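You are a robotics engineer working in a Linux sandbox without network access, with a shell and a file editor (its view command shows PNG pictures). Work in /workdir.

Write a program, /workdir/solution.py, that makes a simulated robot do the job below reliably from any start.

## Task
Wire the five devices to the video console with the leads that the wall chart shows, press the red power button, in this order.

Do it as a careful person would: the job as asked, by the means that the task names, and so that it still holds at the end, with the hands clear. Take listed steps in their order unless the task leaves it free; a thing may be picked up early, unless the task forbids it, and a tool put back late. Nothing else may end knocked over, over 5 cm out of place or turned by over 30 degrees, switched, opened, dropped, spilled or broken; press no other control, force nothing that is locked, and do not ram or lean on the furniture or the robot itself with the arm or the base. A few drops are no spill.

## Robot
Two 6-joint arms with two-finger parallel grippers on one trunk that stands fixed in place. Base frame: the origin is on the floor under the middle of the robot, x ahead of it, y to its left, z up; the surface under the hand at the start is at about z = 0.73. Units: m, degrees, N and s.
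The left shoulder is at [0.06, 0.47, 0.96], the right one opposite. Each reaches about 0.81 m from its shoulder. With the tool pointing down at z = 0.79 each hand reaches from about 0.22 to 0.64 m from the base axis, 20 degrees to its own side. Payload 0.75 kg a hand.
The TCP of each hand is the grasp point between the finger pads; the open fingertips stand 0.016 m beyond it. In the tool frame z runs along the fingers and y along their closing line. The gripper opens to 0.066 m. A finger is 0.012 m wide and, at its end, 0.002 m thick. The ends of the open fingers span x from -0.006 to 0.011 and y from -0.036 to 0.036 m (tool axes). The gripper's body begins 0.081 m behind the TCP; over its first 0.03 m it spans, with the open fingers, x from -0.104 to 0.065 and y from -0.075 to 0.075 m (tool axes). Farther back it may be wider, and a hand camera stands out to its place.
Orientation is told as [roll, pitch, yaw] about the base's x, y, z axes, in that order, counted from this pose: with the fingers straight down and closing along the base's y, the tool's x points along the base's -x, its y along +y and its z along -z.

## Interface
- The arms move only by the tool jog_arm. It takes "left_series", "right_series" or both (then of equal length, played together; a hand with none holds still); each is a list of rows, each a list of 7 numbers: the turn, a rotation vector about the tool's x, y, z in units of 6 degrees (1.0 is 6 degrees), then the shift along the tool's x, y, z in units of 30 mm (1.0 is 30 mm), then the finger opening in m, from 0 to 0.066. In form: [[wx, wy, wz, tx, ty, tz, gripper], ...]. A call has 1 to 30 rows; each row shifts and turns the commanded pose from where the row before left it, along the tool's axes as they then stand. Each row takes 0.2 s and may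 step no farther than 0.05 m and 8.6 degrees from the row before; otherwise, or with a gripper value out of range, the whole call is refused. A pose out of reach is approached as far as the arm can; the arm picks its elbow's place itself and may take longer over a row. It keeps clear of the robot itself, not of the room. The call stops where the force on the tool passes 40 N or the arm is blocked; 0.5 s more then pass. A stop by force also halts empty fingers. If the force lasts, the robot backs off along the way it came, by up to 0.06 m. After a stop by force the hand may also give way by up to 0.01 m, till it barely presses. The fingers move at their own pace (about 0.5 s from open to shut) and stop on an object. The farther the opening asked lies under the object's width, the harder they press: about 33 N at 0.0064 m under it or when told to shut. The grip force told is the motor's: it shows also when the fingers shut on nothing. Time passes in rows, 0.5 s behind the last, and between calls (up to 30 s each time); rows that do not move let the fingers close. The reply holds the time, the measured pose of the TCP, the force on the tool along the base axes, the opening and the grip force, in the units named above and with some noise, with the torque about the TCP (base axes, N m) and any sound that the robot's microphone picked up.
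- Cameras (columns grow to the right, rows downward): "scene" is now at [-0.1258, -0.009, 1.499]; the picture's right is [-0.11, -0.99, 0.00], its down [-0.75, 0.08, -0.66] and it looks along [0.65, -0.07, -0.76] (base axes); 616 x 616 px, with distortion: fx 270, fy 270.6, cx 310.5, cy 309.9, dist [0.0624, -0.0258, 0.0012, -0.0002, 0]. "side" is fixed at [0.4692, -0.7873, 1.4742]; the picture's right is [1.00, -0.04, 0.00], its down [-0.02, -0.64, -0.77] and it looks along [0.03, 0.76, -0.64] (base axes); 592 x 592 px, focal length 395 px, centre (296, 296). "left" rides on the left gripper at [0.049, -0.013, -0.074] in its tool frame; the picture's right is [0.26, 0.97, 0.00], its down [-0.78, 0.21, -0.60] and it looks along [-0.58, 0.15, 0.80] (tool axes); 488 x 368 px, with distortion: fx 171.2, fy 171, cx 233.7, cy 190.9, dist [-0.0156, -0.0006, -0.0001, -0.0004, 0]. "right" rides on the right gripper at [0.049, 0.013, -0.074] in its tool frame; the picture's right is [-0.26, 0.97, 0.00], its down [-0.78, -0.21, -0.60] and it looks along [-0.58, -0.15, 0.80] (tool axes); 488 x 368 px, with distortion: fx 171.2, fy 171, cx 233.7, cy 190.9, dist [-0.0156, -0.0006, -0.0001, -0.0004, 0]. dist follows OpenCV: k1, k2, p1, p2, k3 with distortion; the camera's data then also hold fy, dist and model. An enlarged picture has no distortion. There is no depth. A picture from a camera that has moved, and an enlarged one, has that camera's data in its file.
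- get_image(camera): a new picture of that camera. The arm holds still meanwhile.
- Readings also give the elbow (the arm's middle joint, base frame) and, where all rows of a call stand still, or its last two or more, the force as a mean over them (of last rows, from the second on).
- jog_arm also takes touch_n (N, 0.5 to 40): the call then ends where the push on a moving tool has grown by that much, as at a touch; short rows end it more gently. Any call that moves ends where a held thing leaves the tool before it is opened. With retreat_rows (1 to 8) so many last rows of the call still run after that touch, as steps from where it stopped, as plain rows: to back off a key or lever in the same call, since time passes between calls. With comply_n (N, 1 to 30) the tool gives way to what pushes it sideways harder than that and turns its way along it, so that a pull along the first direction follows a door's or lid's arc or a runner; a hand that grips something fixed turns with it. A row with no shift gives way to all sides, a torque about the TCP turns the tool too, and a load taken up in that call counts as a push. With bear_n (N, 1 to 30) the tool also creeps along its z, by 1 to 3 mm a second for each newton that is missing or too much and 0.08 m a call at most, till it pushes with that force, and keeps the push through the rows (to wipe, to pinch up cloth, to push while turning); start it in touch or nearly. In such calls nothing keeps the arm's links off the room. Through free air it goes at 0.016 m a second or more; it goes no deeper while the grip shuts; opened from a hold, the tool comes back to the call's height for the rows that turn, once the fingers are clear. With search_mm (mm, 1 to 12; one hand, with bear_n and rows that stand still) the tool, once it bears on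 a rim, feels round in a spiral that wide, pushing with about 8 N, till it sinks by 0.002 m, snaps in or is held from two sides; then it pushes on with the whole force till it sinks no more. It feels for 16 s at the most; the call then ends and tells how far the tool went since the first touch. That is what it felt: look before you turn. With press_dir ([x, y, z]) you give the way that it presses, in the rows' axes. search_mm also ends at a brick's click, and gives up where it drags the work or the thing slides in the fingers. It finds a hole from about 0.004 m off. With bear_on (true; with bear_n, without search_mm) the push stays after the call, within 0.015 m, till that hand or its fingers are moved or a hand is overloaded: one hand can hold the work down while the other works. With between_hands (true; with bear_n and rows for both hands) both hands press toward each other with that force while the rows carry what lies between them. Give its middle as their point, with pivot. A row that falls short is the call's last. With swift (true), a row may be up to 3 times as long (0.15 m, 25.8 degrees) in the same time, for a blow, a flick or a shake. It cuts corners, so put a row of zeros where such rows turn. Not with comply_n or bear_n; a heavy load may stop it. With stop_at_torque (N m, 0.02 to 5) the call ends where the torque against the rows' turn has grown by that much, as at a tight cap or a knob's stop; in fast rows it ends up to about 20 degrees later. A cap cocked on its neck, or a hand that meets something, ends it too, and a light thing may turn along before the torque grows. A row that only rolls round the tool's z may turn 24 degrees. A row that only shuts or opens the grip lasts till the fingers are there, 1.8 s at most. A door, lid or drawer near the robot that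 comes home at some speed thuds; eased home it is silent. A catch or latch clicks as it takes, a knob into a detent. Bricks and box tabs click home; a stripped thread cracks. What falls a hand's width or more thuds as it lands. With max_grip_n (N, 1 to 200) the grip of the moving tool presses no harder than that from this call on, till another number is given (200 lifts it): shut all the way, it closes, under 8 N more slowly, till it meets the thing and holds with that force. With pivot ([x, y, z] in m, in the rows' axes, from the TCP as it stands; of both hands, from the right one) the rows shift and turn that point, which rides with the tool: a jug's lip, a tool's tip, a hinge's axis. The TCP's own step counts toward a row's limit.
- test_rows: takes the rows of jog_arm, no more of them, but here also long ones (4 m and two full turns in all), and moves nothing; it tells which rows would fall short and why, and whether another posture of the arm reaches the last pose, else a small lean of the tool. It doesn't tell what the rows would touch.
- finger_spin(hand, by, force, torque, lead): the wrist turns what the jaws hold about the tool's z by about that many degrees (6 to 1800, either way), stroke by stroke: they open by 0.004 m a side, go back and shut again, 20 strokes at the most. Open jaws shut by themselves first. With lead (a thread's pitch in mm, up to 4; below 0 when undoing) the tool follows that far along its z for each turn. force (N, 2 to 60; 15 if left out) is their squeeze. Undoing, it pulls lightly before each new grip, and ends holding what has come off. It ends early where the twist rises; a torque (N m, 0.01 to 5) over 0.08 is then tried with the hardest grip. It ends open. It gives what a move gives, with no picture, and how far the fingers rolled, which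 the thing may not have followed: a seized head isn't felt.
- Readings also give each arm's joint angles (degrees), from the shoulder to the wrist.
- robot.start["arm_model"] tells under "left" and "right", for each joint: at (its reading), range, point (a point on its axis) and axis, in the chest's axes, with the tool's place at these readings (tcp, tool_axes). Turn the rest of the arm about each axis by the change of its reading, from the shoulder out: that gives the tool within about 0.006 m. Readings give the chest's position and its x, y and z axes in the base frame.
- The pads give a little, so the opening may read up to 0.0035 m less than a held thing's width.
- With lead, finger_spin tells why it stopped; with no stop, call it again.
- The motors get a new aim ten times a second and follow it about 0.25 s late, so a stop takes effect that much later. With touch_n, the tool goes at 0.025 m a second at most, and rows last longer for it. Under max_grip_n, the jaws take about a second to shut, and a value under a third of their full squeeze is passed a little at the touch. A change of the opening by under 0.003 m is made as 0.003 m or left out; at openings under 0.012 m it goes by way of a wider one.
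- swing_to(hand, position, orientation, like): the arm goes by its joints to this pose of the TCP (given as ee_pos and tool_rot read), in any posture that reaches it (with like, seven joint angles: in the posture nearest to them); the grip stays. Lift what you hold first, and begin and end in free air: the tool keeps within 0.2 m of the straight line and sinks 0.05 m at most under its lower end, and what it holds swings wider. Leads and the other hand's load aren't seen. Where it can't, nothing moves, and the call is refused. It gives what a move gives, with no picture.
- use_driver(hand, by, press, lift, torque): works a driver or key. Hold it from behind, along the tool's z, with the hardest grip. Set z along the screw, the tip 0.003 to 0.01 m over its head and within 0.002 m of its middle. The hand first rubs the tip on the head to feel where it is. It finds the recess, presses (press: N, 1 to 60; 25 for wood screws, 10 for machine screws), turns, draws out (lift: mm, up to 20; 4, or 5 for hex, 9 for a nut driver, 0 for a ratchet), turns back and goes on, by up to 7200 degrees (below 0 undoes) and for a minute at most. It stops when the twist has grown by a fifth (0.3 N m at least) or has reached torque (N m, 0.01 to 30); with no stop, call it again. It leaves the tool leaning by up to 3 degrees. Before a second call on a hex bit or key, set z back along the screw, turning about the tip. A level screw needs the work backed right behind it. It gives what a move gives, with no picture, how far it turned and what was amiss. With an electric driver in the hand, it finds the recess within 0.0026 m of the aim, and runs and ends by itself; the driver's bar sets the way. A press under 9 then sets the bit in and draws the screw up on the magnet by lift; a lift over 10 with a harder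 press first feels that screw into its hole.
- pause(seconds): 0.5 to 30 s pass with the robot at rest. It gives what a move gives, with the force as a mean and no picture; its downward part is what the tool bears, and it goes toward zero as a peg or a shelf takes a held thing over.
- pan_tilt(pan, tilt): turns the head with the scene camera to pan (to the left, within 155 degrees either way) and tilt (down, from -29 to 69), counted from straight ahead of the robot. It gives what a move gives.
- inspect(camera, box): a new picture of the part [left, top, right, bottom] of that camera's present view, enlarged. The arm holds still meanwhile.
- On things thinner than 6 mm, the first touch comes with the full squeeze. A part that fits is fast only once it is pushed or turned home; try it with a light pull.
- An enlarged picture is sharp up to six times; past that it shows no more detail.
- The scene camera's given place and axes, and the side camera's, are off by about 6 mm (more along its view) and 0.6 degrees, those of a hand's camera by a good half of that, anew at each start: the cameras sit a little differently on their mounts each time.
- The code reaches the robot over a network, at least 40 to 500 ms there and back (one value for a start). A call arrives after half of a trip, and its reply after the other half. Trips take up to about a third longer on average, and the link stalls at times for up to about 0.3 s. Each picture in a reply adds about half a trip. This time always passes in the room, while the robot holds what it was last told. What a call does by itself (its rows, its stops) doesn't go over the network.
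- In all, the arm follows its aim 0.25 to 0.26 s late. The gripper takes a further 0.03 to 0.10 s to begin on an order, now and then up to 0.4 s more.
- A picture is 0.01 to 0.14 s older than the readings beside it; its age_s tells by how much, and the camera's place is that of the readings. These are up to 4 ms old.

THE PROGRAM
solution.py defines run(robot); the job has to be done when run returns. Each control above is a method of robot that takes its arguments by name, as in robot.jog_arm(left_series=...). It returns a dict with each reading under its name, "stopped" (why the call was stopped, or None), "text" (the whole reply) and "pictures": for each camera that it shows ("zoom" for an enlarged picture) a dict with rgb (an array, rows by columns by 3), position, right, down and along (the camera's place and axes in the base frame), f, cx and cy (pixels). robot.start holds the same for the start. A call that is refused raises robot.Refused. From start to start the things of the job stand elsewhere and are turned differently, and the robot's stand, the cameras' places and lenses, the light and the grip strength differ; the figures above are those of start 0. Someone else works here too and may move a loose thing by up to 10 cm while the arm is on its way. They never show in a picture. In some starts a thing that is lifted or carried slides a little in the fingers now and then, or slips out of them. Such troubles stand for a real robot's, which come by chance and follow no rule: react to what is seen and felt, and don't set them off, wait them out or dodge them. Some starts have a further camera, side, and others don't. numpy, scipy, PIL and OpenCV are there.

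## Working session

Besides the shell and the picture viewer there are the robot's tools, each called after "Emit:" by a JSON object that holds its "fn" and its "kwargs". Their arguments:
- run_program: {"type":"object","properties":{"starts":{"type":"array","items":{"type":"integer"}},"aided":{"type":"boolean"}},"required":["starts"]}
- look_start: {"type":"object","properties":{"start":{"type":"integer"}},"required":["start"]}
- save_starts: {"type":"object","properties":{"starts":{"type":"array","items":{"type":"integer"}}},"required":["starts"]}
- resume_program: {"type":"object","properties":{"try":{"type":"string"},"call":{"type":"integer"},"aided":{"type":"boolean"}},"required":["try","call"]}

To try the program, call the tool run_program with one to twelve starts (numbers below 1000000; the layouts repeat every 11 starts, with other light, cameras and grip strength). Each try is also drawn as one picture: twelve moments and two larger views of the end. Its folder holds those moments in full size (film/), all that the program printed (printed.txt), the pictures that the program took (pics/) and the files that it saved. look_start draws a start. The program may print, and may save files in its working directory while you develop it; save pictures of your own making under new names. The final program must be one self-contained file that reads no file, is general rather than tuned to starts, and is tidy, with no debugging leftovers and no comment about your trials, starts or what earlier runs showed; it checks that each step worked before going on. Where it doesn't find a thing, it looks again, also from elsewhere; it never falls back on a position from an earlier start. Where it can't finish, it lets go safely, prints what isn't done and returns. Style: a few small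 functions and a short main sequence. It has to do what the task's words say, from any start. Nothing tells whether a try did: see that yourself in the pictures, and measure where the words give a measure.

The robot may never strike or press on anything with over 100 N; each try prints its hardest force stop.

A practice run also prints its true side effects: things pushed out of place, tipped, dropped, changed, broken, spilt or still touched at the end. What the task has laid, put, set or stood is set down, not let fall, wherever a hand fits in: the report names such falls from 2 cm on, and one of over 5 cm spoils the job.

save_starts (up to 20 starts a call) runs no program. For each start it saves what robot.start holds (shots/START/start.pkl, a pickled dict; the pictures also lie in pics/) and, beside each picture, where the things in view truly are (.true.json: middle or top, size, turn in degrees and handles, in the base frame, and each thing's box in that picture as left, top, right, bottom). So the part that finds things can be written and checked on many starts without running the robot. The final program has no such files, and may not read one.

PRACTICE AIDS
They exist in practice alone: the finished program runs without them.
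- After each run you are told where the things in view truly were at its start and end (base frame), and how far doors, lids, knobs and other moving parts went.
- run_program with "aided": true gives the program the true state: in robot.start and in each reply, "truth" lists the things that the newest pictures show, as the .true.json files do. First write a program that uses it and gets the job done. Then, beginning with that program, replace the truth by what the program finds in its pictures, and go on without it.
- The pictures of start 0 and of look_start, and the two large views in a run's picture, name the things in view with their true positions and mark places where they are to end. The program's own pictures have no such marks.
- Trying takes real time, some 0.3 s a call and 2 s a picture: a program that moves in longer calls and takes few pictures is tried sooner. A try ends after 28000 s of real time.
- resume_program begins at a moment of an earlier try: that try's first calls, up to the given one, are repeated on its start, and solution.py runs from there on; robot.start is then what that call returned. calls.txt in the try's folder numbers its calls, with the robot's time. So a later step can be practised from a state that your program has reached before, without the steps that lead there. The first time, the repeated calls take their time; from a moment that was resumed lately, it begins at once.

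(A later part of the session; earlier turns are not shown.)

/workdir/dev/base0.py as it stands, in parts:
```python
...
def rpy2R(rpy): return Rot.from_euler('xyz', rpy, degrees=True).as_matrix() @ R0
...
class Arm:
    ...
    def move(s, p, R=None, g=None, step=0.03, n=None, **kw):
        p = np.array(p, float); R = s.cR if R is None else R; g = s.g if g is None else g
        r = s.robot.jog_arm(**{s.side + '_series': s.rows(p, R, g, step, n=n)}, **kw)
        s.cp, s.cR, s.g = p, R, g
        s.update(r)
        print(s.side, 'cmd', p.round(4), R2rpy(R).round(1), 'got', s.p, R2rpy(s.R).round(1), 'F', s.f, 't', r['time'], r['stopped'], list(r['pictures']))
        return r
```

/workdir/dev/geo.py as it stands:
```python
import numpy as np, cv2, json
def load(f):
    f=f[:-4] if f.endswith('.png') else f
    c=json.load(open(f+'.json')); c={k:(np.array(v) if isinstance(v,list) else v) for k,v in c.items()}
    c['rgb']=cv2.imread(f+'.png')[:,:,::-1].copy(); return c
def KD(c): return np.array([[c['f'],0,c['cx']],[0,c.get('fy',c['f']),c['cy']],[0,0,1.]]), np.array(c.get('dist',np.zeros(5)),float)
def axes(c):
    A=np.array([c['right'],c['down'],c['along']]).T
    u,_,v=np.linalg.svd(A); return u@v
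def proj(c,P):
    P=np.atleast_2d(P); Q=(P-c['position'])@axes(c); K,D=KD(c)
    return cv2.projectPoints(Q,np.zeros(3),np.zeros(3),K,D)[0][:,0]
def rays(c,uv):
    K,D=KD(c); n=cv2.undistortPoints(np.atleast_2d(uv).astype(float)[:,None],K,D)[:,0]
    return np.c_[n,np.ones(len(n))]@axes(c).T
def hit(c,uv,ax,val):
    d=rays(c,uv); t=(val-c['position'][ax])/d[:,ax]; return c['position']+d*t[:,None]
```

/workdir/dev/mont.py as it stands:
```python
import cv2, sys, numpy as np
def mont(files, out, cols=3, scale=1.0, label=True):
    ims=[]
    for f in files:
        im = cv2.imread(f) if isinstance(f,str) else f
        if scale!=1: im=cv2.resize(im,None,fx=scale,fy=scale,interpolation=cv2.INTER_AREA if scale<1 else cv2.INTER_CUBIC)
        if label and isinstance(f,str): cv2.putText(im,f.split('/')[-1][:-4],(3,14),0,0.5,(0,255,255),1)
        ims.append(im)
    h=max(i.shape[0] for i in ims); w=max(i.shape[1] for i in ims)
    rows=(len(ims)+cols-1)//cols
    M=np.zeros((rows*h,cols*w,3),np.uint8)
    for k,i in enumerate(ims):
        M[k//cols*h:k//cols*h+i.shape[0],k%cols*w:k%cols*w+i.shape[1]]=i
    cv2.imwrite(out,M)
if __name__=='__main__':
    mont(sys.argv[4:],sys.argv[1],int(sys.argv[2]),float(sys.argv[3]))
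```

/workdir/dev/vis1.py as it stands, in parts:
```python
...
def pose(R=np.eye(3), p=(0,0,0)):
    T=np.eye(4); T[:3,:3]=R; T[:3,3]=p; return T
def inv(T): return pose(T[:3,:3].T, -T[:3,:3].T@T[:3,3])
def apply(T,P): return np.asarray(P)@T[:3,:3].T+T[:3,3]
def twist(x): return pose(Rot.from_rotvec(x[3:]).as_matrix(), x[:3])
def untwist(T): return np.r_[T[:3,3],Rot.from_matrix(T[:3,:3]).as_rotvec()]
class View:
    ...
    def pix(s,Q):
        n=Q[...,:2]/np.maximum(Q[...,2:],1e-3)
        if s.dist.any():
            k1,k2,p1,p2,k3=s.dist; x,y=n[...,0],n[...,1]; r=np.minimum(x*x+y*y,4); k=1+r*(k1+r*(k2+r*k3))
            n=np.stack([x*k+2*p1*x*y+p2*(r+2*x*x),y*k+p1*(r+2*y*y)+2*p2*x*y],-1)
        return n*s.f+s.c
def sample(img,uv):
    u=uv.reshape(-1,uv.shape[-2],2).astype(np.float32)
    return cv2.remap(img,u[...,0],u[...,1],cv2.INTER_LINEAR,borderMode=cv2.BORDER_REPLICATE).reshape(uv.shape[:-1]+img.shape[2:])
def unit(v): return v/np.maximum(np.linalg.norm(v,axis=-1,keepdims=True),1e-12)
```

View /workdir/tmp/a.png

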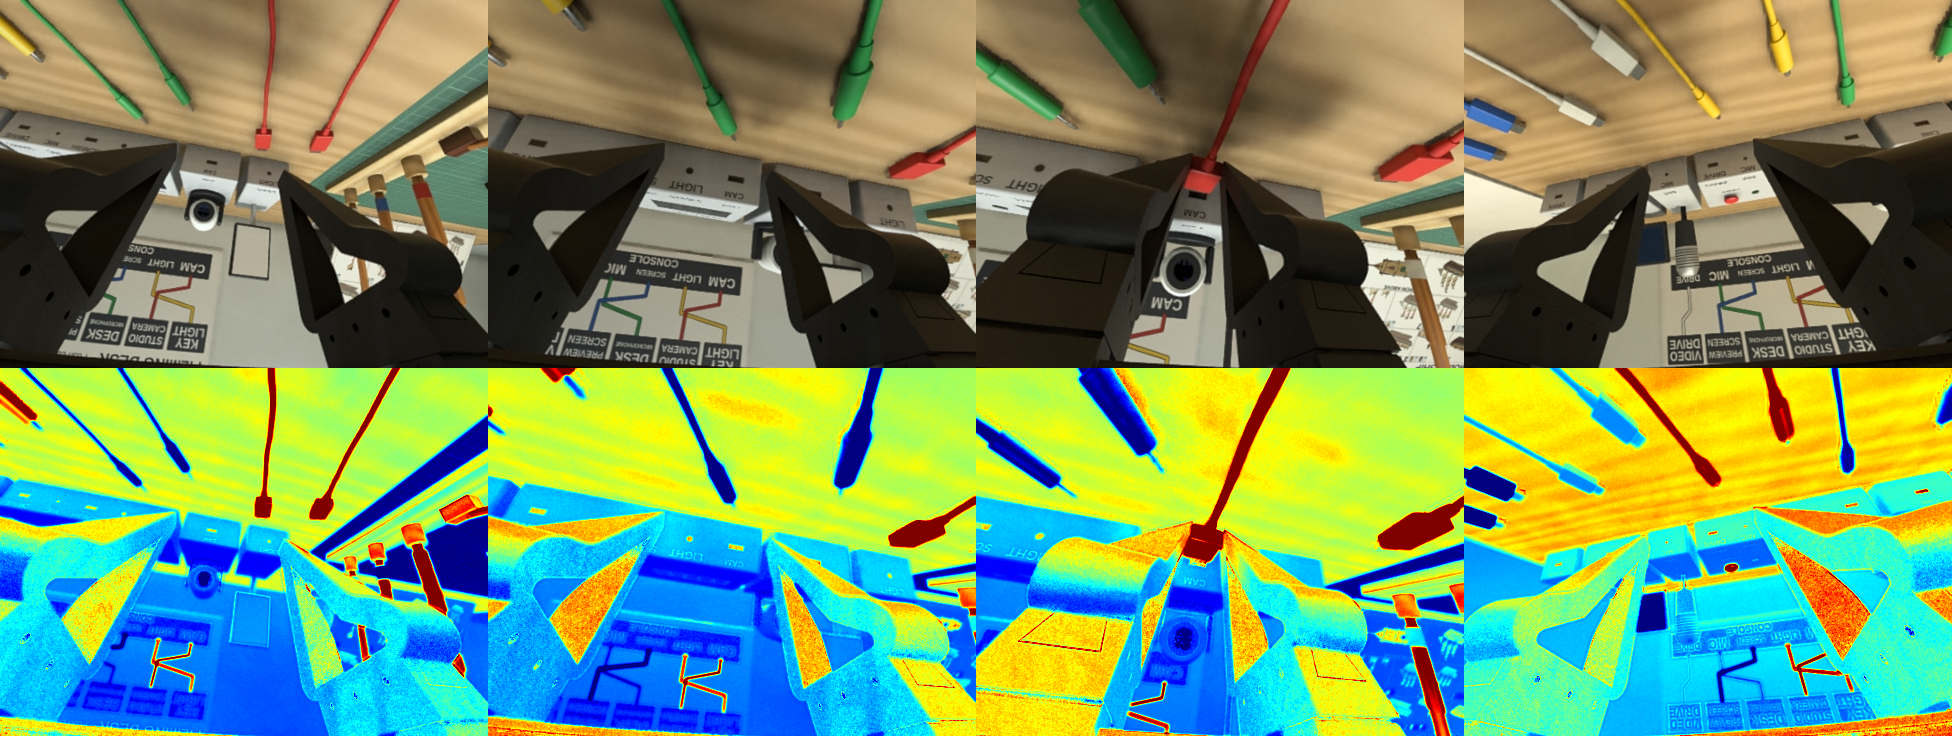

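```bash
cd /workdir; cat > dev/vis2.py <<'EOF'
from vis1 import *
FINGER=[np.array(h) for h in (
  [[.006,0,.016],[-.006,0,.016],[.006,.002,.016],[-.030,.004,-.058],[.019,.005,-.045],[.019,.028,-.045],[-.030,.03,-.058]],
  [[.024,.006,-.046],[.024,.029,-.046],[.020,.030,-.062],[-.030,.004,-.058],[-.030,.008,-.085],[.02,.04,-.07],[-.03,.04,-.085],[.02,.008,-.07]])]
def finger_mask(view,tool_in_cam,opening,grow=0.0012):
    m=np.zeros(view.rgb.shape[:2],np.uint8)
    for hull in FINGER:
        for sg in(-1,1):
            P=(hull+[0,opening/2,0])*[1,sg,1]
            P=(P[:,None]+grow*np.r_[np.eye(3),-np.eye(3)]).reshape(-1,3)
            uv=np.clip(view.pix(apply(tool_in_cam,P)),-8000,8000)
            cv2.fillConvexPoly(m,cv2.convexHull(uv.round().astype(np.int32)),1)
    return m
def line(a,b,side,ch,step,tag=0):
    a,b=np.array(a,float),np.array(b,float); n=max(2,int(np.linalg.norm(b-a)/step))
    P=a+(b-a)*((np.arange(n)+.5)/n)[:,None]
    return np.c_[P,np.tile(np.r_[unit(b-a),side,ch,tag],(n,1))]
ROW=dict(y=np.array([.2545,.168,.088,.044,0,-.044,-.088,-.155,-.2436,-.3365]),z=.0255,
  size=np.array([[.0065,.0065],[.015,.0056],[.0046,.0046],[.013,.0056]]),foot=0.0003,top=0.0485,back=0.107)
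KIND=[0,1,1,0,1,2,3,2,1,3]
BOXES=[(.2855,.2235),(.209,.127),(.1125,-.1125),(-.125,-.185),(-.1975,-.2895),(-.3055,-.3675)]
def row_edges(R=ROW):
    E=[]
    for k,(a,b) in enumerate(BOXES):
        a,b=a-.004,b+.004
        E.append(line([0,a,R['foot']],[0,b,R['foot']],[0,0,-1],1,.003,20))
        E.append(line([0,a,R['top']],[0,b,R['top']],[0,0,1],0,.003,21))
    E.append(line([R['back'],.108,.05],[R['back'],-.108,.05],[1,0,1],1,.003,22))
    for i,(y,k) in enumerate(zip(R['y'],KIND)):
        w,h=R['size'][k]/2; z=R['z']
        if k in(0,2):
            a=np.arange(16)*np.pi/8; c,s=np.cos(a),np.sin(a); o=0*a
            E.append(np.c_[o,y+w*c,z+h*s,o,-s,c,o,c,s,o,o+i])
        else:
            for sg in(-1,1):
                E.append(line([0,y-w*.85,z+sg*h],[0,y+w*.85,z+sg*h],[0,0,sg],0,.002,i))
                E.append(line([0,y+sg*w,z-h*.7],[0,y+sg*w,z+h*.7],[0,sg,0],0,.001,i))
    return np.vstack(E)
def project_edges(view,T,E):
    Q=apply(T,E[:,:3]); uv=view.pix(Q)
    t=unit(view.pix(Q+1e-4*E[:,3:6]@T[:3,:3].T)-uv); n=np.c_[-t[:,1],t[:,0]]
    n*=np.sign((n*(view.pix(Q+1e-4*E[:,6:9]@T[:3,:3].T)-uv)).sum(1))[:,None]
    ok=(Q[:,2]>.02)&(uv>3).all(1)&(uv<view.size-4).all(1)
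    return uv,n,t,ok
def find_edges(view,T,E,planes,hidden,reach):
    uv,n,t,ok=project_edges(view,T,E)
    s=np.arange(-reach-2,reach+2.1,.5)
    line_=uv[:,None]+s[:,None]*n[:,None]
    prof=sum(sample(planes,line_+k*t[:,None]) for k in(-1,0,1))/3
    prof=prof[np.arange(len(E)),:,E[:,9].astype(int)]
    g=(prof[:,6:]-prof[:,:-6]); s=s[3:-3]
    hid=sample(hidden,line_)>0; hid=hid[:,6:]|hid[:,:-6]
    g[hid]=0
    j=np.clip((g*(1-.4*(s/reach)**2)).argmax(1),1,len(s)-2); r=np.arange(len(E))
    peak=g[r,j]
    w=np.clip(g-.5*peak[:,None],0,None)*(np.abs(s-s[j][:,None])<=3)
    off=(w*s).sum(1)/np.maximum(w.sum(1),1e-9)
    ok&=~hid[:,len(s)//2]
    return uv+off[:,None]*n,n,np.where(ok&(np.abs(s[j])<reach),peak,0),ok
def solve(view,T,P,target,n,w,T0,info,scale,iters=4):
    for _ in range(iters):
        uv=view.pix(apply(T,P)); r=((target-uv)*n).sum(1)
        J=np.stack([((view.pix(apply(T@twist(d*1e-5),P))-uv)*n).sum(1)/1e-5 for d in np.eye(6)],1)
        k=w/(1+(r/scale)**2)**2/scale**2
        H=J.T@(J*k[:,None])+info
        T=T@twist(np.linalg.solve(H,J.T@(k*r)-info@untwist(inv(T0)@T)))
    return T,r,H
def row_planes(view):
    rgb=view.rgb; lum=rgb.mean(2)
    return np.dstack([np.log(lum+25)/.25,(rgb[...,0]-rgb[...,2])/(3*lum+20)/.07]).astype(np.float32)
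def fit_row(view,T0,hidden,E,sp=.008,sr=.05):
    """T0: row->camera"""
    planes=row_planes(view); px=view.f[0]/171
    cam=inv(T0)[:3,3]; shift=pose(p=(0,cam[1],.025))
    E=E.copy(); E[:,:3]-=shift[:3,3]; T0=T0@shift; T=T0
    E=E[np.abs(E[:,1])<max(.22,1.3*np.linalg.norm(cam[[0,2]]))]
    info=np.diag(1/np.r_[[sp]*3,[sr]*3]**2)
    def stage(T,E,reach):
        q,n,peak,ok=find_edges(view,T,E,planes,hidden,reach); w=np.clip(2*peak-.5,0,1)
        T,r,H=solve(view,T,E[:,:3],q,n,w*.2,T0,info,max(reach/4,.5)); return T,(q,n,w,ok,r,H)
    lines=E[(E[:,10]==20)|(E[:,10]==21)]; holes=E[E[:,10]<20]
    for reach in(16,10,6): T,_=stage(T,lines,reach*px**.5)
    sm=cv2.GaussianBlur(planes[...,0],(0,0),.7*px)
    def score(T):
        uv,n,t,ok=project_edges(view,T,holes); ok&=sample(hidden,uv[None])[0]==0
        return (np.clip(sample(sm,(uv+1.5*px*n)[None])-sample(sm,(uv-1.5*px*n)[None]),-1,1)[0]*ok).sum()
    T=max((T@pose(p=(0,y,z)) for y in np.arange(-.022,.0221,.001) for z in(-.002,0,.002)),key=score)
    for reach in(4*px,3*px**.7,2.5*px**.5,2.5*px**.5): T,o=stage(T,E,reach)
    return T@inv(shift),E+np.r_[shift[:3,3],np.zeros(8)],o
def draw(view,T,E,o=None,hidden=None,k=2):
    im=np.clip(255*(view.rgb/255)**.7,0,255).astype(np.uint8)[:,:,::-1].copy()
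    im=cv2.resize(im,None,fx=k,fy=k,interpolation=cv2.INTER_CUBIC)
    if hidden is not None:
        cs,_=cv2.findContours(cv2.resize(hidden,None,fx=k,fy=k,interpolation=cv2.INTER_NEAREST),0,1); cv2.drawContours(im,cs,-1,(255,200,0),1)
    uv,n,t,ok=project_edges(view,T,E)
    for i in np.nonzero(ok)[0]:
        col=(255,0,255) if o is None else ((0,255,0) if o[2][i]>.3 and abs(o[4][i])<1 else (0,0,255) if o[3][i] else (255,0,0))
        cv2.circle(im,tuple(((uv[i]+.5)*k*16-8).astype(int)),14,col,-1,cv2.LINE_AA,4)
    return im
EOF
cat > dev/m3.py <<'EOF'
import sys; sys.path.insert(0,'dev')
from vis2 import *
from geo import load
from mont import mont
import glob,pickle
np.set_printoptions(precision=2,suppress=True,linewidth=170)
def mount(side):
    s=1 if side=='right' else -1
    al=unit(np.array([-.5765,-.1528*s,.8027])); r=unit(np.array([-.2562*s,.9666,0])); r=unit(r-al*(r@al))
    return pose(np.c_[r,np.cross(al,r),al],[.0485,.0129*s,-.0737])
W=pose(p=(.527,.007,.73))
if __name__=='__main__':
    ims=[];E0=row_edges();res=[]
    fs=sorted(glob.glob('runs/004_start0/pics/*_left.png')+glob.glob('runs/004_start0/pics/*_right.png'))[2:]+sorted(glob.glob('runs/00[23]_start0/pics/0[1-9]*_left.png')+glob.glob('runs/002_start0/pics/0[1-9]*_right.png'))
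    for f in fs:
        side='left' if 'left' in f else 'right'; v=View(load(f)); M=mount(side)
        op=.019 if '003_' in f else .066
        h=finger_mask(v,inv(M)@pose(p=(-.001,-.0017,.004)),op,.002)
        T,E,o=fit_row(v,inv(v.T)@W,h,E0)
        tr=W@inv(T)@inv(M); rd=v.T@inv(M)
        good=(o[2]>.3)&(abs(o[4])<1)
        print(f[5:],(rd[:3,3]*1000).round(),'dp',(tr[:3,3]-rd[:3,3])*1000,'dr',np.degrees(Rot.from_matrix(tr[:3,:3]@rd[:3,:3].T).as_rotvec()),good.sum(),o[3].sum(),'rms %.2f'%o[4][good].std())
        ims.append(draw(v,T,E,o,h)[100:560]); res.append((f,T,op,good.sum()/max(1,o[3].sum())))
    pickle.dump(res,open('tmp/rowfits.pkl','wb'))
    mont([ims[i] for i in (0,1,5,7,8,12,15,17)],'tmp/a.png',2)
EOF
time python3 dev/m3.py
```

```text
004_start0/pics/010_left.png [397. 204. 850.] dp [-0.96 -6.52  8.32] dr [ 0.43  2.32 -3.67] 246 253 rms 0.25
004_start0/pics/014_left.png [465. 236. 786.] dp [ 0.83 -4.45  2.49] dr [ 1.45  0.91 -2.07] 70 72 rms 0.24
004_start0/pics/017_left.png [458. 139. 786.] dp [ 0.38 -4.28  1.79] dr [ 0.77  0.89 -2.31] 91 92 rms 0.17
004_start0/pics/021_left.png [435. 117. 778.] dp [-3.67  5.88  3.04] dr [ 0.75 -1.32 -3.45] 184 199 rms 0.31
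004_start0/pics/024_left.png [457. 266. 781.] dp [0.58 3.52 1.75] dr [ 1.97  0.45 -2.41] 80 80 rms 0.23
004_start0/pics/028_left.png [471.  83. 787.] dp [-10.94  -8.41   2.2 ] dr [ 1.36 -0.13 -2.59] 230 247 rms 0.26
004_start0/pics/032_left.png [402.  62. 842.] dp [-10.36  -9.94   6.37] dr [ 1.17  0.15 -2.42] 305 329 rms 0.23
004_start0/pics/037_right.png [ 398. -255.  850.] dp [ 5.57 -5.16  8.28] dr [-0.31  3.99  1.09] 263 270 rms 0.24
004_start0/pics/040_right.png [ 436. -197.  785.] dp [ 0.95 -3.8   5.07] dr [0.89 0.81 0.88] 111 121 rms 0.22
004_start0/pics/044_right.png [458. -75. 786.] dp [ 1.84 -4.95  5.25] dr [1.15 1.46 1.67] 199 218 rms 0.26
004_start0/pics/047_right.png [ 448. -108.  780.] dp [ 7.02 -5.49  3.56] dr [0.78 0.19 0.9 ] 74 75 rms 0.30
004_start0/pics/051_right.png [ 424. -228.  779.] dp [ 4.64 -4.01  5.02] dr [ 0.55 -0.29  0.47] 67 69 rms 0.35
004_start0/pics/054_right.png [470. -63. 786.] dp [-2.08 -6.33  1.32] dr [-1.21  1.08  0.43] 209 244 rms 0.29
004_start0/pics/059_right.png [403. -81. 843.] dp [-2.28 -4.18  5.34] dr [-0.81  1.72  1.04] 281 353 rms 0.27
002_start0/pics/011_left.png [491. 221. 806.] dp [-1.17 -2.95  0.45] dr [ 1.15 -0.83 -2.72] 95 98 rms 0.26
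002_start0/pics/015_left.png [489. 214. 799.] dp [-0.03 -3.16 -0.13] dr [ 1.02 -0.69 -2.7 ] 83 84 rms 0.26
002_start0/pics/018_left.png [498. 120. 808.] dp [-3.4  -2.88  2.45] dr [ 0.52 -1.01 -2.7 ] 141 152 rms 0.32
002_start0/pics/023_right.png [ 498. -284.  798.] dp [ 1.92 -1.63  3.88] dr [0.72 0.88 1.07] 84 91 rms 0.28
002_start0/pics/026_right.png [ 500. -183.  796.] dp [ 3.21 -2.25  2.16] dr [1.11 1.14 1.46] 113 133 rms 0.32
002_start0/pics/030_right.png [501. -82. 795.] dp [ 3.15 -2.24  4.1 ] dr [0.38 1.29 1.39] 154 192 rms 0.31
003_start0/pics/017_left.png [471. 232. 773.] dp [ -9.05 -10.88   1.93] dr [ 1.46  0.19 -1.93] 50 61 rms 0.16
003_start0/pics/021_left.png [480. 185. 769.] dp [-8.54 -8.39  2.31] dr [ 1.35  0.64 -2.46] 86 95 rms 0.18
real	0m2.700s
user	0m2.574s
sys	0m0.180s
```

View /workdir/tmp/a.png

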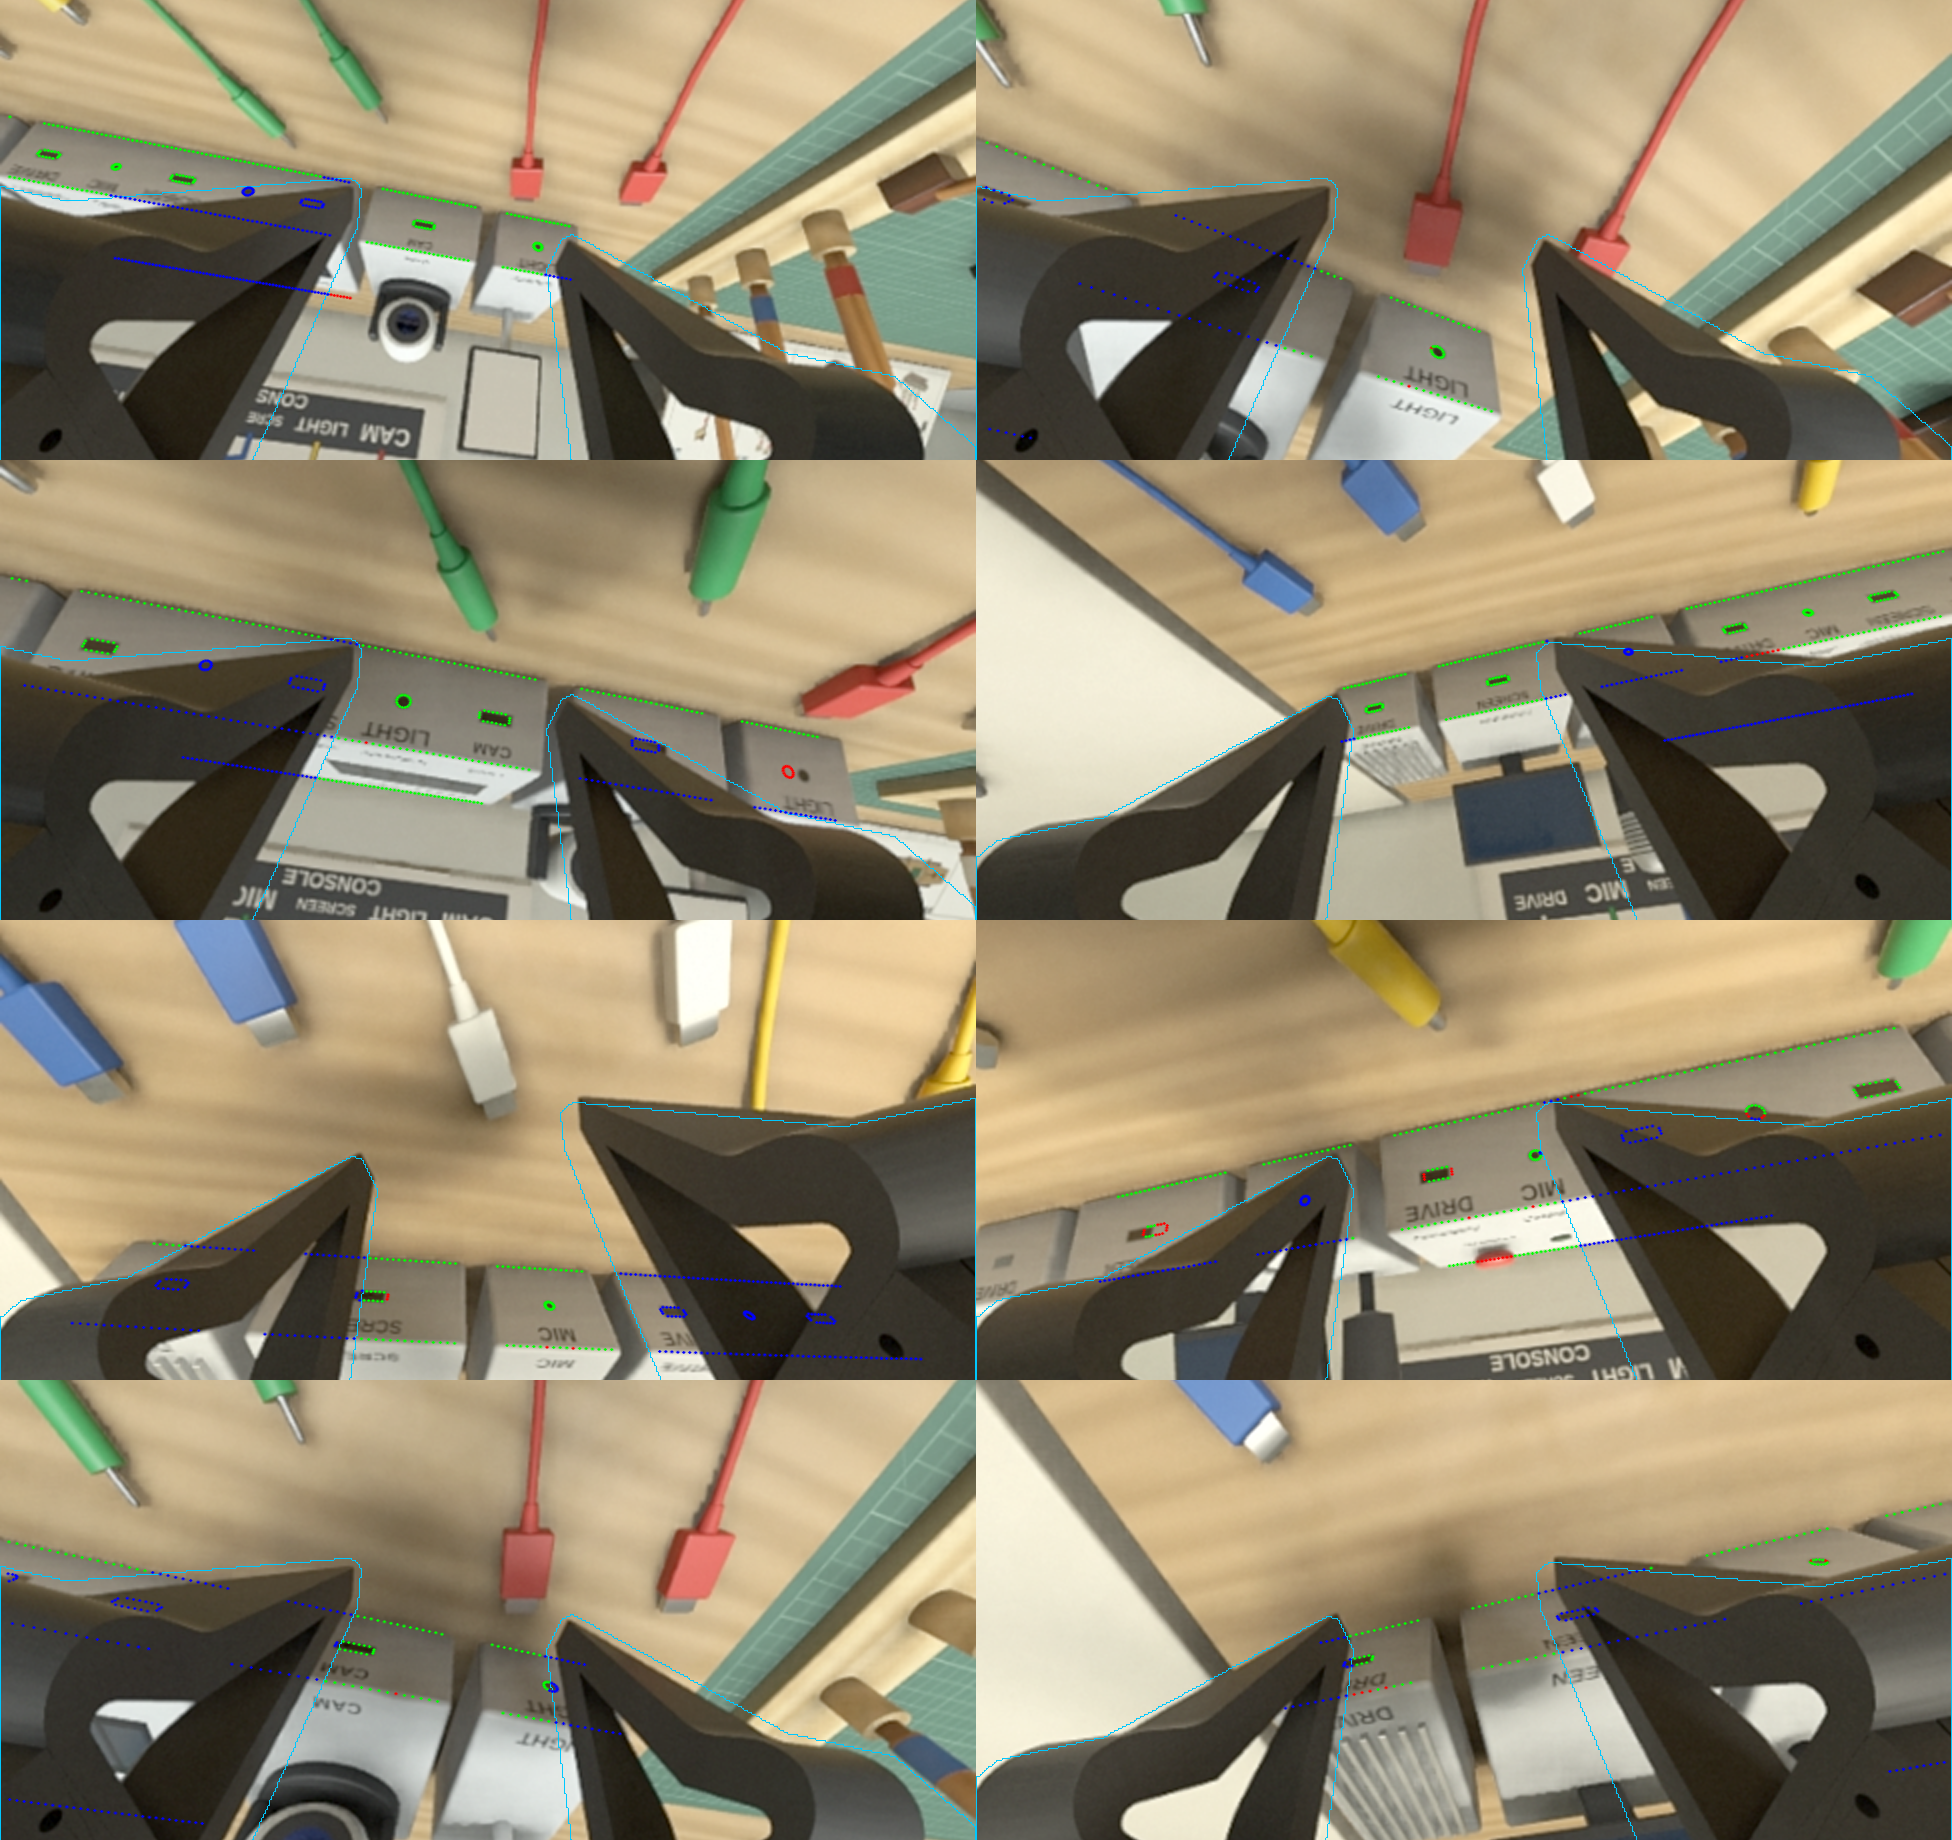

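```bash
cd /workdir; cat > dev/m4.py <<'EOF'
import sys; sys.path.insert(0,'dev')
from m3 import *
from scipy.optimize import least_squares
np.set_printoptions(precision=2,suppress=True,linewidth=170)
fits=pickle.load(open('tmp/rowfits.pkl','rb'))
items=[]
for f,T,op,q in fits:
    if '004_start0' not in f: continue
    side='left' if 'left' in f else 'right'; M=mount(side); grp=[]
    n=int(f.split('/')[-1][:3])
    names=[f]+{28:['029','030'],54:['055','057'],10:['011'],32:['033'],37:['038'],59:['060']}.get(n,[])
    for g in names:
        if len(g)==3: g=f'runs/004_start0/pics/{g}_zoom'
        v=View(load(g)); grp.append((v,finger_mask(v,inv(M)@pose(p=(-.001,-.0017 if side=='left' else .0017,.004)),op,.004),row_planes(v)))
    items.append([T,grp,f])
Z=pickle.load(open('tmp/Z.pkl','rb')); vs=[View(z) for z in Z]
items.append([inv(vs[0].T)@W,[(v,np.zeros((616,616),np.uint8),row_planes(v)) for v in vs],'scene'])
def unpack(x):
    return dict(y=np.r_[x[0:2],.088,.044,0,-.044,-.088,x[2:5]],z=x[5],size=x[6:14].reshape(4,2),foot=0.0003,top=x[14],back=x[15])
x=np.r_[ROW['y'][[0,1,7,8,9]],ROW['z'],ROW['size'].ravel(),ROW['top'],ROW['back']]
for it,reach in enumerate([10,8,6,4,3,3,2.5,2.5]):
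    E=row_edges(unpack(x)); dE=[(row_edges(unpack(x+1e-7*d))[:,:3]-E[:,:3])/1e-7 for d in np.eye(len(x))]
    N=len(x)+6*len(items)+1; H=np.eye(N)*1e3; b=np.zeros(N); tot=[]
    for k,(T,grp,f) in enumerate(items):
        for v,h,pl in grp:
            q,n,peak,ok=find_edges(v,T,E,pl,h,reach); w=np.clip(2*peak-.5,0,1)*(np.abs(E[:,1]-inv(T)[1,3])<(.25 if f!='scene' else 1))
            P=E[:,:3]; uv=v.pix(apply(T,P)); r=((q-uv)*n).sum(1); J=np.zeros((len(E),N))
            for j,d in enumerate(dE): J[:,j]=((v.pix(apply(T,P+d*1e-6))-uv)*n).sum(1)/1e-6
            for j,d in enumerate(np.eye(6)): J[:,len(x)+6*k+j]=((v.pix(apply(twist(d*1e-6)@T,P))-uv)*n).sum(1)/1e-6
            J[:,-1]=(E[:,10]<20)*1.0; r=r-J[:,-1]*(bias if it else 0)
            sc=max(reach/4,.5); kk=w/(1+(r/sc)**2)**2
            H+=J.T@(J*kk[:,None]); b+=J.T@(kk*r); tot.append((f,r[w>.5],E[w>.5,10]))
    d=np.linalg.solve(H,b); x=x+d[:len(x)]; bias=(bias if it else 0)+d[-1]
    for k,i in enumerate(items): i[0]=twist(d[len(x)+6*k:len(x)+6*k+6])@i[0]
    print(x*1000,'bias %.2f'%bias,np.median(np.abs(np.concatenate([t[1] for t in tot]))).round(3))
for f,r,tag in tot:
    print(f[-13:],{int(t):round(float(np.median(r[tag==t])),2) for t in np.unique(tag)})
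for T,grp,f in items[:-1]:
    M=mount('left' if 'left' in f else 'right'); tr=W@inv(T)@inv(M); rd=grp[0][0].T@inv(M)
    print(f[-13:],(rd[:3,3]*1000).round(),'dp',(tr[:3,3]-rd[:3,3])*1000,'dr',np.degrees(Rot.from_matrix(tr[:3,:3]@rd[:3,:3].T).as_rotvec()))
pickle.dump([(f,T) for T,g,f in items],open('tmp/ba.pkl','wb'))
EOF
time python3 dev/m4.py
```

```text
[ 254.74  168.07 -154.75 -243.63 -335.49   25.21    6.37    6.28   15.06    5.53    4.37    4.21   13.09    5.68   47.23  108.24] bias -0.02 0.289
[ 254.87  168.16 -154.73 -243.59 -335.71   25.19    6.45    6.34   15.09    5.54    4.42    4.36   13.11    5.65   46.95  108.59] bias -0.04 0.262
[ 254.79  168.17 -154.7  -243.65 -335.85   25.18    6.45    6.35   15.09    5.55    4.43    4.38   13.17    5.65   46.89  108.73] bias -0.05 0.259
[ 254.78  168.2  -154.65 -243.67 -335.83   25.18    6.45    6.33   15.09    5.55    4.42    4.4    13.2     5.65   46.89  108.74] bias -0.06 0.247
[ 254.77  168.22 -154.62 -243.72 -335.84   25.17    6.44    6.26   15.08    5.54    4.39    4.41   13.21    5.65   46.9   108.73] bias -0.06 0.238
[ 254.76  168.23 -154.61 -243.75 -335.87   25.15    6.43    6.19   15.08    5.54    4.37    4.4    13.23    5.63   46.91  108.72] bias -0.06 0.229
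[ 254.78  168.25 -154.59 -243.81 -335.86   25.12    6.4     6.09   15.08    5.54    4.34    4.37   13.24    5.59   46.92  108.71] bias -0.05 0.219
[ 254.79  168.27 -154.58 -243.87 -335.88   25.08    6.36    6.     15.08    5.54    4.33    4.31   13.26    5.51   46.93  108.7 ] bias -0.05 0.209
/010_left.png {0: -0.07, 1: 0.09, 4: 0.28, 5: 0.21, 20: -0.38, 21: 0.01, 22: 0.29}
/010_left.png {0: -0.07, 1: -0.07, 20: 0.16, 21: 0.09, 22: 0.03}
/014_left.png {0: -0.3, 20: -0.04, 21: 0.05}
/017_left.png {1: -0.05, 20: -0.03, 21: 0.03}
/021_left.png {1: -0.07, 3: -0.14, 4: 0.05, 5: 0.46, 20: -0.08, 21: -0.0, 22: -0.05}
/024_left.png {1: 0.12, 2: 0.37, 20: -0.0, 21: 0.03}
/028_left.png {0: -0.08, 2: -0.17, 3: -0.23, 6: 0.04, 20: -0.28, 21: 0.43, 22: 0.0}
/028_left.png {2: 0.15, 3: 0.2, 20: 0.08, 21: -0.19}
/028_left.png {3: 0.68, 20: 0.33, 21: -0.01}
/032_left.png {0: 0.12, 2: 0.06, 3: -0.15, 4: -0.0, 7: -0.11, 20: -0.53, 21: -0.09, 22: 0.44}
/032_left.png {2: -0.06, 3: -0.03, 4: -0.04, 20: 0.44, 21: 0.22, 22: -0.04}
037_right.png {4: -0.12, 5: 0.1, 6: 0.21, 8: 0.07, 9: 0.17, 20: -0.52, 21: -0.37}
037_right.png {8: -0.01, 9: -0.13, 20: 0.11, 21: 0.15}
040_right.png {7: 0.0, 8: 0.24, 20: -0.01, 21: 0.06, 22: -0.04}
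044_right.png {4: -0.36, 5: -0.07, 6: -0.1, 8: 0.15, 20: -0.18, 21: 0.01, 22: -0.02}
047_right.png {6: 0.04, 7: -0.1, 20: -0.0, 21: 0.19}
051_right.png {8: 0.07, 20: 0.01, 21: -0.02}
054_right.png {2: -0.11, 5: -0.28, 6: -0.05, 8: 0.2, 20: -0.58, 21: 0.44, 22: -0.04}
054_right.png {5: 0.54, 6: 0.27, 20: 0.07, 21: -0.29}
054_right.png {6: 0.35, 20: 0.21, 21: -0.33}
059_right.png {1: -0.0, 2: 0.02, 5: 0.29, 6: 0.03, 7: 0.33, 9: 0.3, 20: -0.65, 21: -0.14, 22: 0.42}
059_right.png {5: -0.03, 6: -0.15, 7: -0.12, 20: 0.25, 21: 0.18, 22: -0.05}
scene {0: -0.04, 1: -0.06, 2: -0.0, 3: 0.04, 4: 0.09, 20: -0.22, 21: 0.3, 22: 0.03}
scene {2: 0.01, 3: -0.15, 4: 0.09, 5: -0.13, 6: 0.0, 7: -0.25, 20: 0.07, 21: -0.0, 22: -0.03}
scene {6: -0.07, 7: -0.16, 8: 0.07, 9: 0.06, 20: -0.17, 21: 0.24, 22: 0.08}
/010_left.png [397. 204. 850.] dp [-5.74 -5.12 -2.96] dr [ 0.41 -1.77 -4.2 ]
/014_left.png [465. 236. 786.] dp [ 3.1  -3.47 -1.4 ] dr [ 1.54  0.47 -2.02]
/017_left.png [458. 139. 786.] dp [ 3.33 -1.81 -2.14] dr [ 0.55  0.69 -2.53]
/021_left.png [435. 117. 778.] dp [-0.53  2.66 -1.09] dr [ 0.66 -2.35 -3.69]
/024_left.png [457. 266. 781.] dp [ 5.11  1.57 -2.57] dr [ 0.97  0.36 -3.64]
/028_left.png [471.  83. 787.] dp [-8.22 -6.63 -0.48] dr [ 0.67 -0.93 -3.76]
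/032_left.png [402.  62. 842.] dp [-7.43 -6.72 -2.05] dr [ 0.47 -1.81 -3.5 ]
037_right.png [ 398. -255.  850.] dp [ 1.29 -6.87 -3.11] dr [-0.04 -0.11  1.73]
040_right.png [ 436. -197.  785.] dp [ 1.85 -2.46  0.92] dr [ 0.72 -0.51  0.7 ]
044_right.png [458. -75. 786.] dp [ 2.7  -4.23  1.78] dr [1.35 0.32 1.87]
047_right.png [ 448. -108.  780.] dp [11.04 -5.52  2.43] dr [3.2  1.99 2.87]
051_right.png [ 424. -228.  779.] dp [ 6.32 -3.59  1.31] dr [ 1.   -1.    0.99]
054_right.png [470. -63. 786.] dp [ 1.  -6.7 -1.1] dr [-0.6   0.4   1.38]
059_right.png [403. -81. 843.] dp [ 0.41 -6.89 -3.23] dr [-0.41 -0.34  1.74]
real	0m2.054s
user	0m2.980s
sys	0m0.208s
```

```bash
cd /workdir; df -h . | tail -1; cat dev/base0.py > solution.py; cat >> solution.py <<'EOF'
def run(robot):
    L, R = Arm(robot, 'left'), Arm(robot, 'right')
    log=[]
    def rec(A,tag,pic=True):
        d=dict(tag=tag,side=A.side,cp=A.cp.copy(),cR=A.cR.copy(),r={k:v for k,v in A.r.items() if k!='pictures'})
        if pic:
            r=robot.get_image(camera=A.side); d['pic']=r['pictures'][A.side]; d['r2']={k:v for k,v in r.items() if k!='pictures'}
        log.append(d)
    import builtins; pr=builtins.print
    global print
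    print=lambda *a,**k:None
    R.move([0.30, -0.42, 1.0], rpy2R([0,0,0]))
    L.move([0.47,0.08,0.785],rpy2R([0,-30,0]))
    for ax in (1,2,0):
        for s in [1]*5+[-1]*10+[1]*5:
            L.move(L.cp+np.eye(3)[ax]*0.002*s); rec(L,'step%d'%ax)
    rs=np.random.RandomState(0)
    for A,sg in ((L,1),(R,-1)):
        for i in range(16):
            y=sg*rs.uniform(0.03,0.25)
            A.move([rs.uniform(0.38,0.47),y,rs.uniform(0.80,0.84)],rpy2R([0,-rs.uniform(15,35) if abs(y)>0.1 else -33,rs.uniform(-25,25) if abs(y)>0.1 else -sg*rs.uniform(0,25)])); rec(A,'wide')
        A.move([0.30, sg*0.42, 1.0], rpy2R([0,0,0]))
    pickle.dump((robot.start['arm_model'],log),open('log.pkl','wb'))
    pr('done')
EOF
```

```text
/dev/vda        252G  1.5G   80G   2% /
```

Emit:
{"fn": "run_program", "kwargs": {"starts": [0,3,6]}}

```text
start 0: the program ran to its end; ended at 129 s after 188 calls; force stops 0; side effects: none; picture: runs/005_start0/film.png
truly, at the start (base frame, m): yellow lead middle [0.317, -0.094, 0.732]; yellow plug middle [0.415, -0.008, 0.736], turned -64.0 degrees; yellow plug middle [0.446, -0.073, 0.736], turned -64.0 degrees; red lead middle [0.35, 0.24, 0.732]; red plug middle [0.462, 0.307, 0.735], turned -75.0 degrees; red plug middle [0.48, 0.237, 0.735], turned -75.0 degrees; green lead middle [0.345, 0.039, 0.732]; green plug middle [0.437, 0.134, 0.736], turned -59.0 degrees; green plug middle [0.473, 0.072, 0.736], turned -59.0 degrees; blue lead middle [0.295, -0.353, 0.732]; blue plug middle [0.398, -0.274, 0.735], turned -68.0 degrees; blue plug middle [0.424, -0.34, 0.735], turned -68.0 degrees; white lead middle [0.289, -0.223, 0.732]; white plug middle [0.382, -0.133, 0.735], turned -62.0 degrees; white plug middle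 [0.416, -0.196, 0.735], turned -62.0 degrees; red power button middle [0.591, -0.063, 0.789], slid to -0.0 (shut 0.0, open 0.003)
truly, at the end (base frame, m): yellow lead middle [0.317, -0.094, 0.732]; yellow plug middle [0.415, -0.008, 0.736], turned -64.0 degrees; yellow plug middle [0.446, -0.073, 0.736], turned -64.0 degrees; red lead middle [0.35, 0.24, 0.732]; red plug middle [0.462, 0.307, 0.735], turned -75.0 degrees; red plug middle [0.48, 0.237, 0.735], turned -75.0 degrees; green lead middle [0.345, 0.039, 0.732]; green plug middle [0.437, 0.134, 0.736], turned -59.0 degrees; green plug middle [0.473, 0.072, 0.736], turned -59.0 degrees; blue lead middle [0.295, -0.353, 0.732]; blue plug middle [0.398, -0.274, 0.735], turned -68.0 degrees; blue plug middle [0.424, -0.34, 0.735], turned -68.0 degrees; white lead middle [0.289, -0.223, 0.732]; white plug middle [0.382, -0.133, 0.735], turned -62.0 degrees; white plug middle [0.416, -0.196, 0.735], turned -62.0 degrees; red power button middle [0.591, -0.063, 0.789], slid to -0.0 (shut 0.0, open 0.003)
truly, parts that move: red power button slides from 0 (shut) to 3 (open) mm: -0 at the start, -0 to -0 on the way, -0 at the end
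done

start 3: the program ran to its end; ended at 154 s after 188 calls; force stops 0; side effects: none; picture: runs/005_start3/film.png
truly, at the start (base frame, m): yellow lead middle [0.346, -0.007, 0.733]; yellow plug middle [0.476, -0.004, 0.736], turned -106.0 degrees; yellow plug middle [0.459, -0.074, 0.736], turned -106.0 degrees; red lead middle [0.345, 0.219, 0.732]; red plug middle [0.47, 0.255, 0.735], turned -90.0 degrees; red plug middle [0.47, 0.183, 0.735], turned -90.0 degrees; green lead middle [0.271, 0.055, 0.733]; green plug middle [0.393, 0.108, 0.736], turned -83.0 degrees; green plug middle [0.401, 0.036, 0.737], turned -83.0 degrees; blue lead middle [0.269, -0.266, 0.732]; blue plug middle [0.399, -0.261, 0.735], turned -104.0 degrees; blue plug middle [0.382, -0.331, 0.735], turned -104.0 degrees; white lead middle [0.307, -0.153, 0.732]; white plug middle [0.436, -0.133, 0.735], turned -97.0 degrees; white plug middle [0.427, -0.204, 0.735], turned -97.0 degrees; red power button middle [0.591, -0.063, 0.789], slid to -0.0 (shut 0.0, open 0.003)
truly, at the end (base frame, m): yellow lead middle [0.346, -0.007, 0.733]; yellow plug middle [0.476, -0.004, 0.736], turned -106.0 degrees; yellow plug middle [0.459, -0.074, 0.736], turned -106.0 degrees; red lead middle [0.345, 0.219, 0.732]; red plug middle [0.47, 0.255, 0.735], turned -90.0 degrees; red plug middle [0.47, 0.183, 0.735], turned -90.0 degrees; green lead middle [0.271, 0.055, 0.733]; green plug middle [0.393, 0.108, 0.736], turned -83.0 degrees; green plug middle [0.401, 0.036, 0.737], turned -83.0 degrees; blue lead middle [0.269, -0.266, 0.732]; blue plug middle [0.399, -0.261, 0.735], turned -104.0 degrees; blue plug middle [0.382, -0.331, 0.735], turned -104.0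 degrees; white lead middle [0.307, -0.153, 0.732]; white plug middle [0.436, -0.133, 0.735], turned -97.0 degrees; white plug middle [0.427, -0.204, 0.735], turned -97.0 degrees; red power button middle [0.591, -0.063, 0.789], slid to -0.0 (shut 0.0, open 0.003)
truly, parts that move: red power button slides from 0 (shut) to 3 (open) mm: -0 at the start, -0 to -0 on the way, -0 at the end
done

start 6: the program ran to its end; ended at 146 s after 188 calls; force stops 0; side effects: none; picture: runs/005_start6/film.png
truly, at the start (base frame, m): yellow lead middle [0.305, -0.047, 0.732]; yellow plug middle [0.431, -0.017, 0.736], turned -93.0 degrees; yellow plug middle [0.428, -0.089, 0.736], turned -93.0 degrees; red lead middle [0.301, 0.196, 0.732]; red plug middle [0.417, 0.256, 0.735], turned -79.0 degrees; red plug middle [0.431, 0.185, 0.735], turned -79.0 degrees; green lead middle [0.293, 0.071, 0.732]; green plug middle [0.411, 0.132, 0.736], turned -78.0 degrees; green plug middle [0.426, 0.062, 0.736], turned -78.0 degrees; blue lead middle [0.324, -0.273, 0.733]; blue plug middle [0.457, -0.287, 0.735], turned -108.0 degrees; blue plug middle [0.423, -0.35, 0.735], turned -111.0 degrees; white lead middle [0.291, -0.208, 0.733]; white plug middle [0.402, -0.14, 0.735], turned -73.0 degrees; white plug middle [0.422, -0.211, 0.735], turned -78.0 degrees; red power button middle [0.591, -0.063, 0.789], slid to -0.0 (shut 0.0, open 0.003)
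truly, at the end (base frame, m): yellow lead middle [0.305, -0.047, 0.732]; yellow plug middle [0.431, -0.017, 0.736], turned -93.0 degrees; yellow plug middle [0.428, -0.089, 0.736], turned -93.0 degrees; red lead middle [0.301, 0.196, 0.732]; red plug middle [0.417, 0.256, 0.735], turned -79.0 degrees; red plug middle [0.431, 0.185, 0.735], turned -79.0 degrees; green lead middle [0.293, 0.071, 0.732]; green plug middle [0.411, 0.132, 0.736], turned -78.0 degrees; green plug middle [0.426, 0.062, 0.736], turned -78.0 degrees; blue lead middle [0.324, -0.273, 0.733]; blue plug middle [0.457, -0.287, 0.735], turned -108.0 degrees; blue plug middle [0.423, -0.35, 0.735], turned -111.0 degrees; white lead middle [0.291, -0.208, 0.733]; white plug middle [0.402, -0.14, 0.735], turned -73.0 degrees; white plug middle [0.422, -0.211, 0.735], turned -78.0 degrees; red power button middle [0.591, -0.063, 0.789], slid to -0.0 (shut 0.0, open 0.003)
truly, parts that move: red power button slides from 0 (shut) to 3 (open) mm: -0 at the start, -0 to -0 on the way, -0 at the end
done
```

```bash
cd /workdir; ls runs; ls runs/*_start3
```

```text
002_start0
003_start0
004_start0
005_start0
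005_start3
005_start6
calls.txt
film
film.png
log.pkl
pics
printed.txt
solution.py
```

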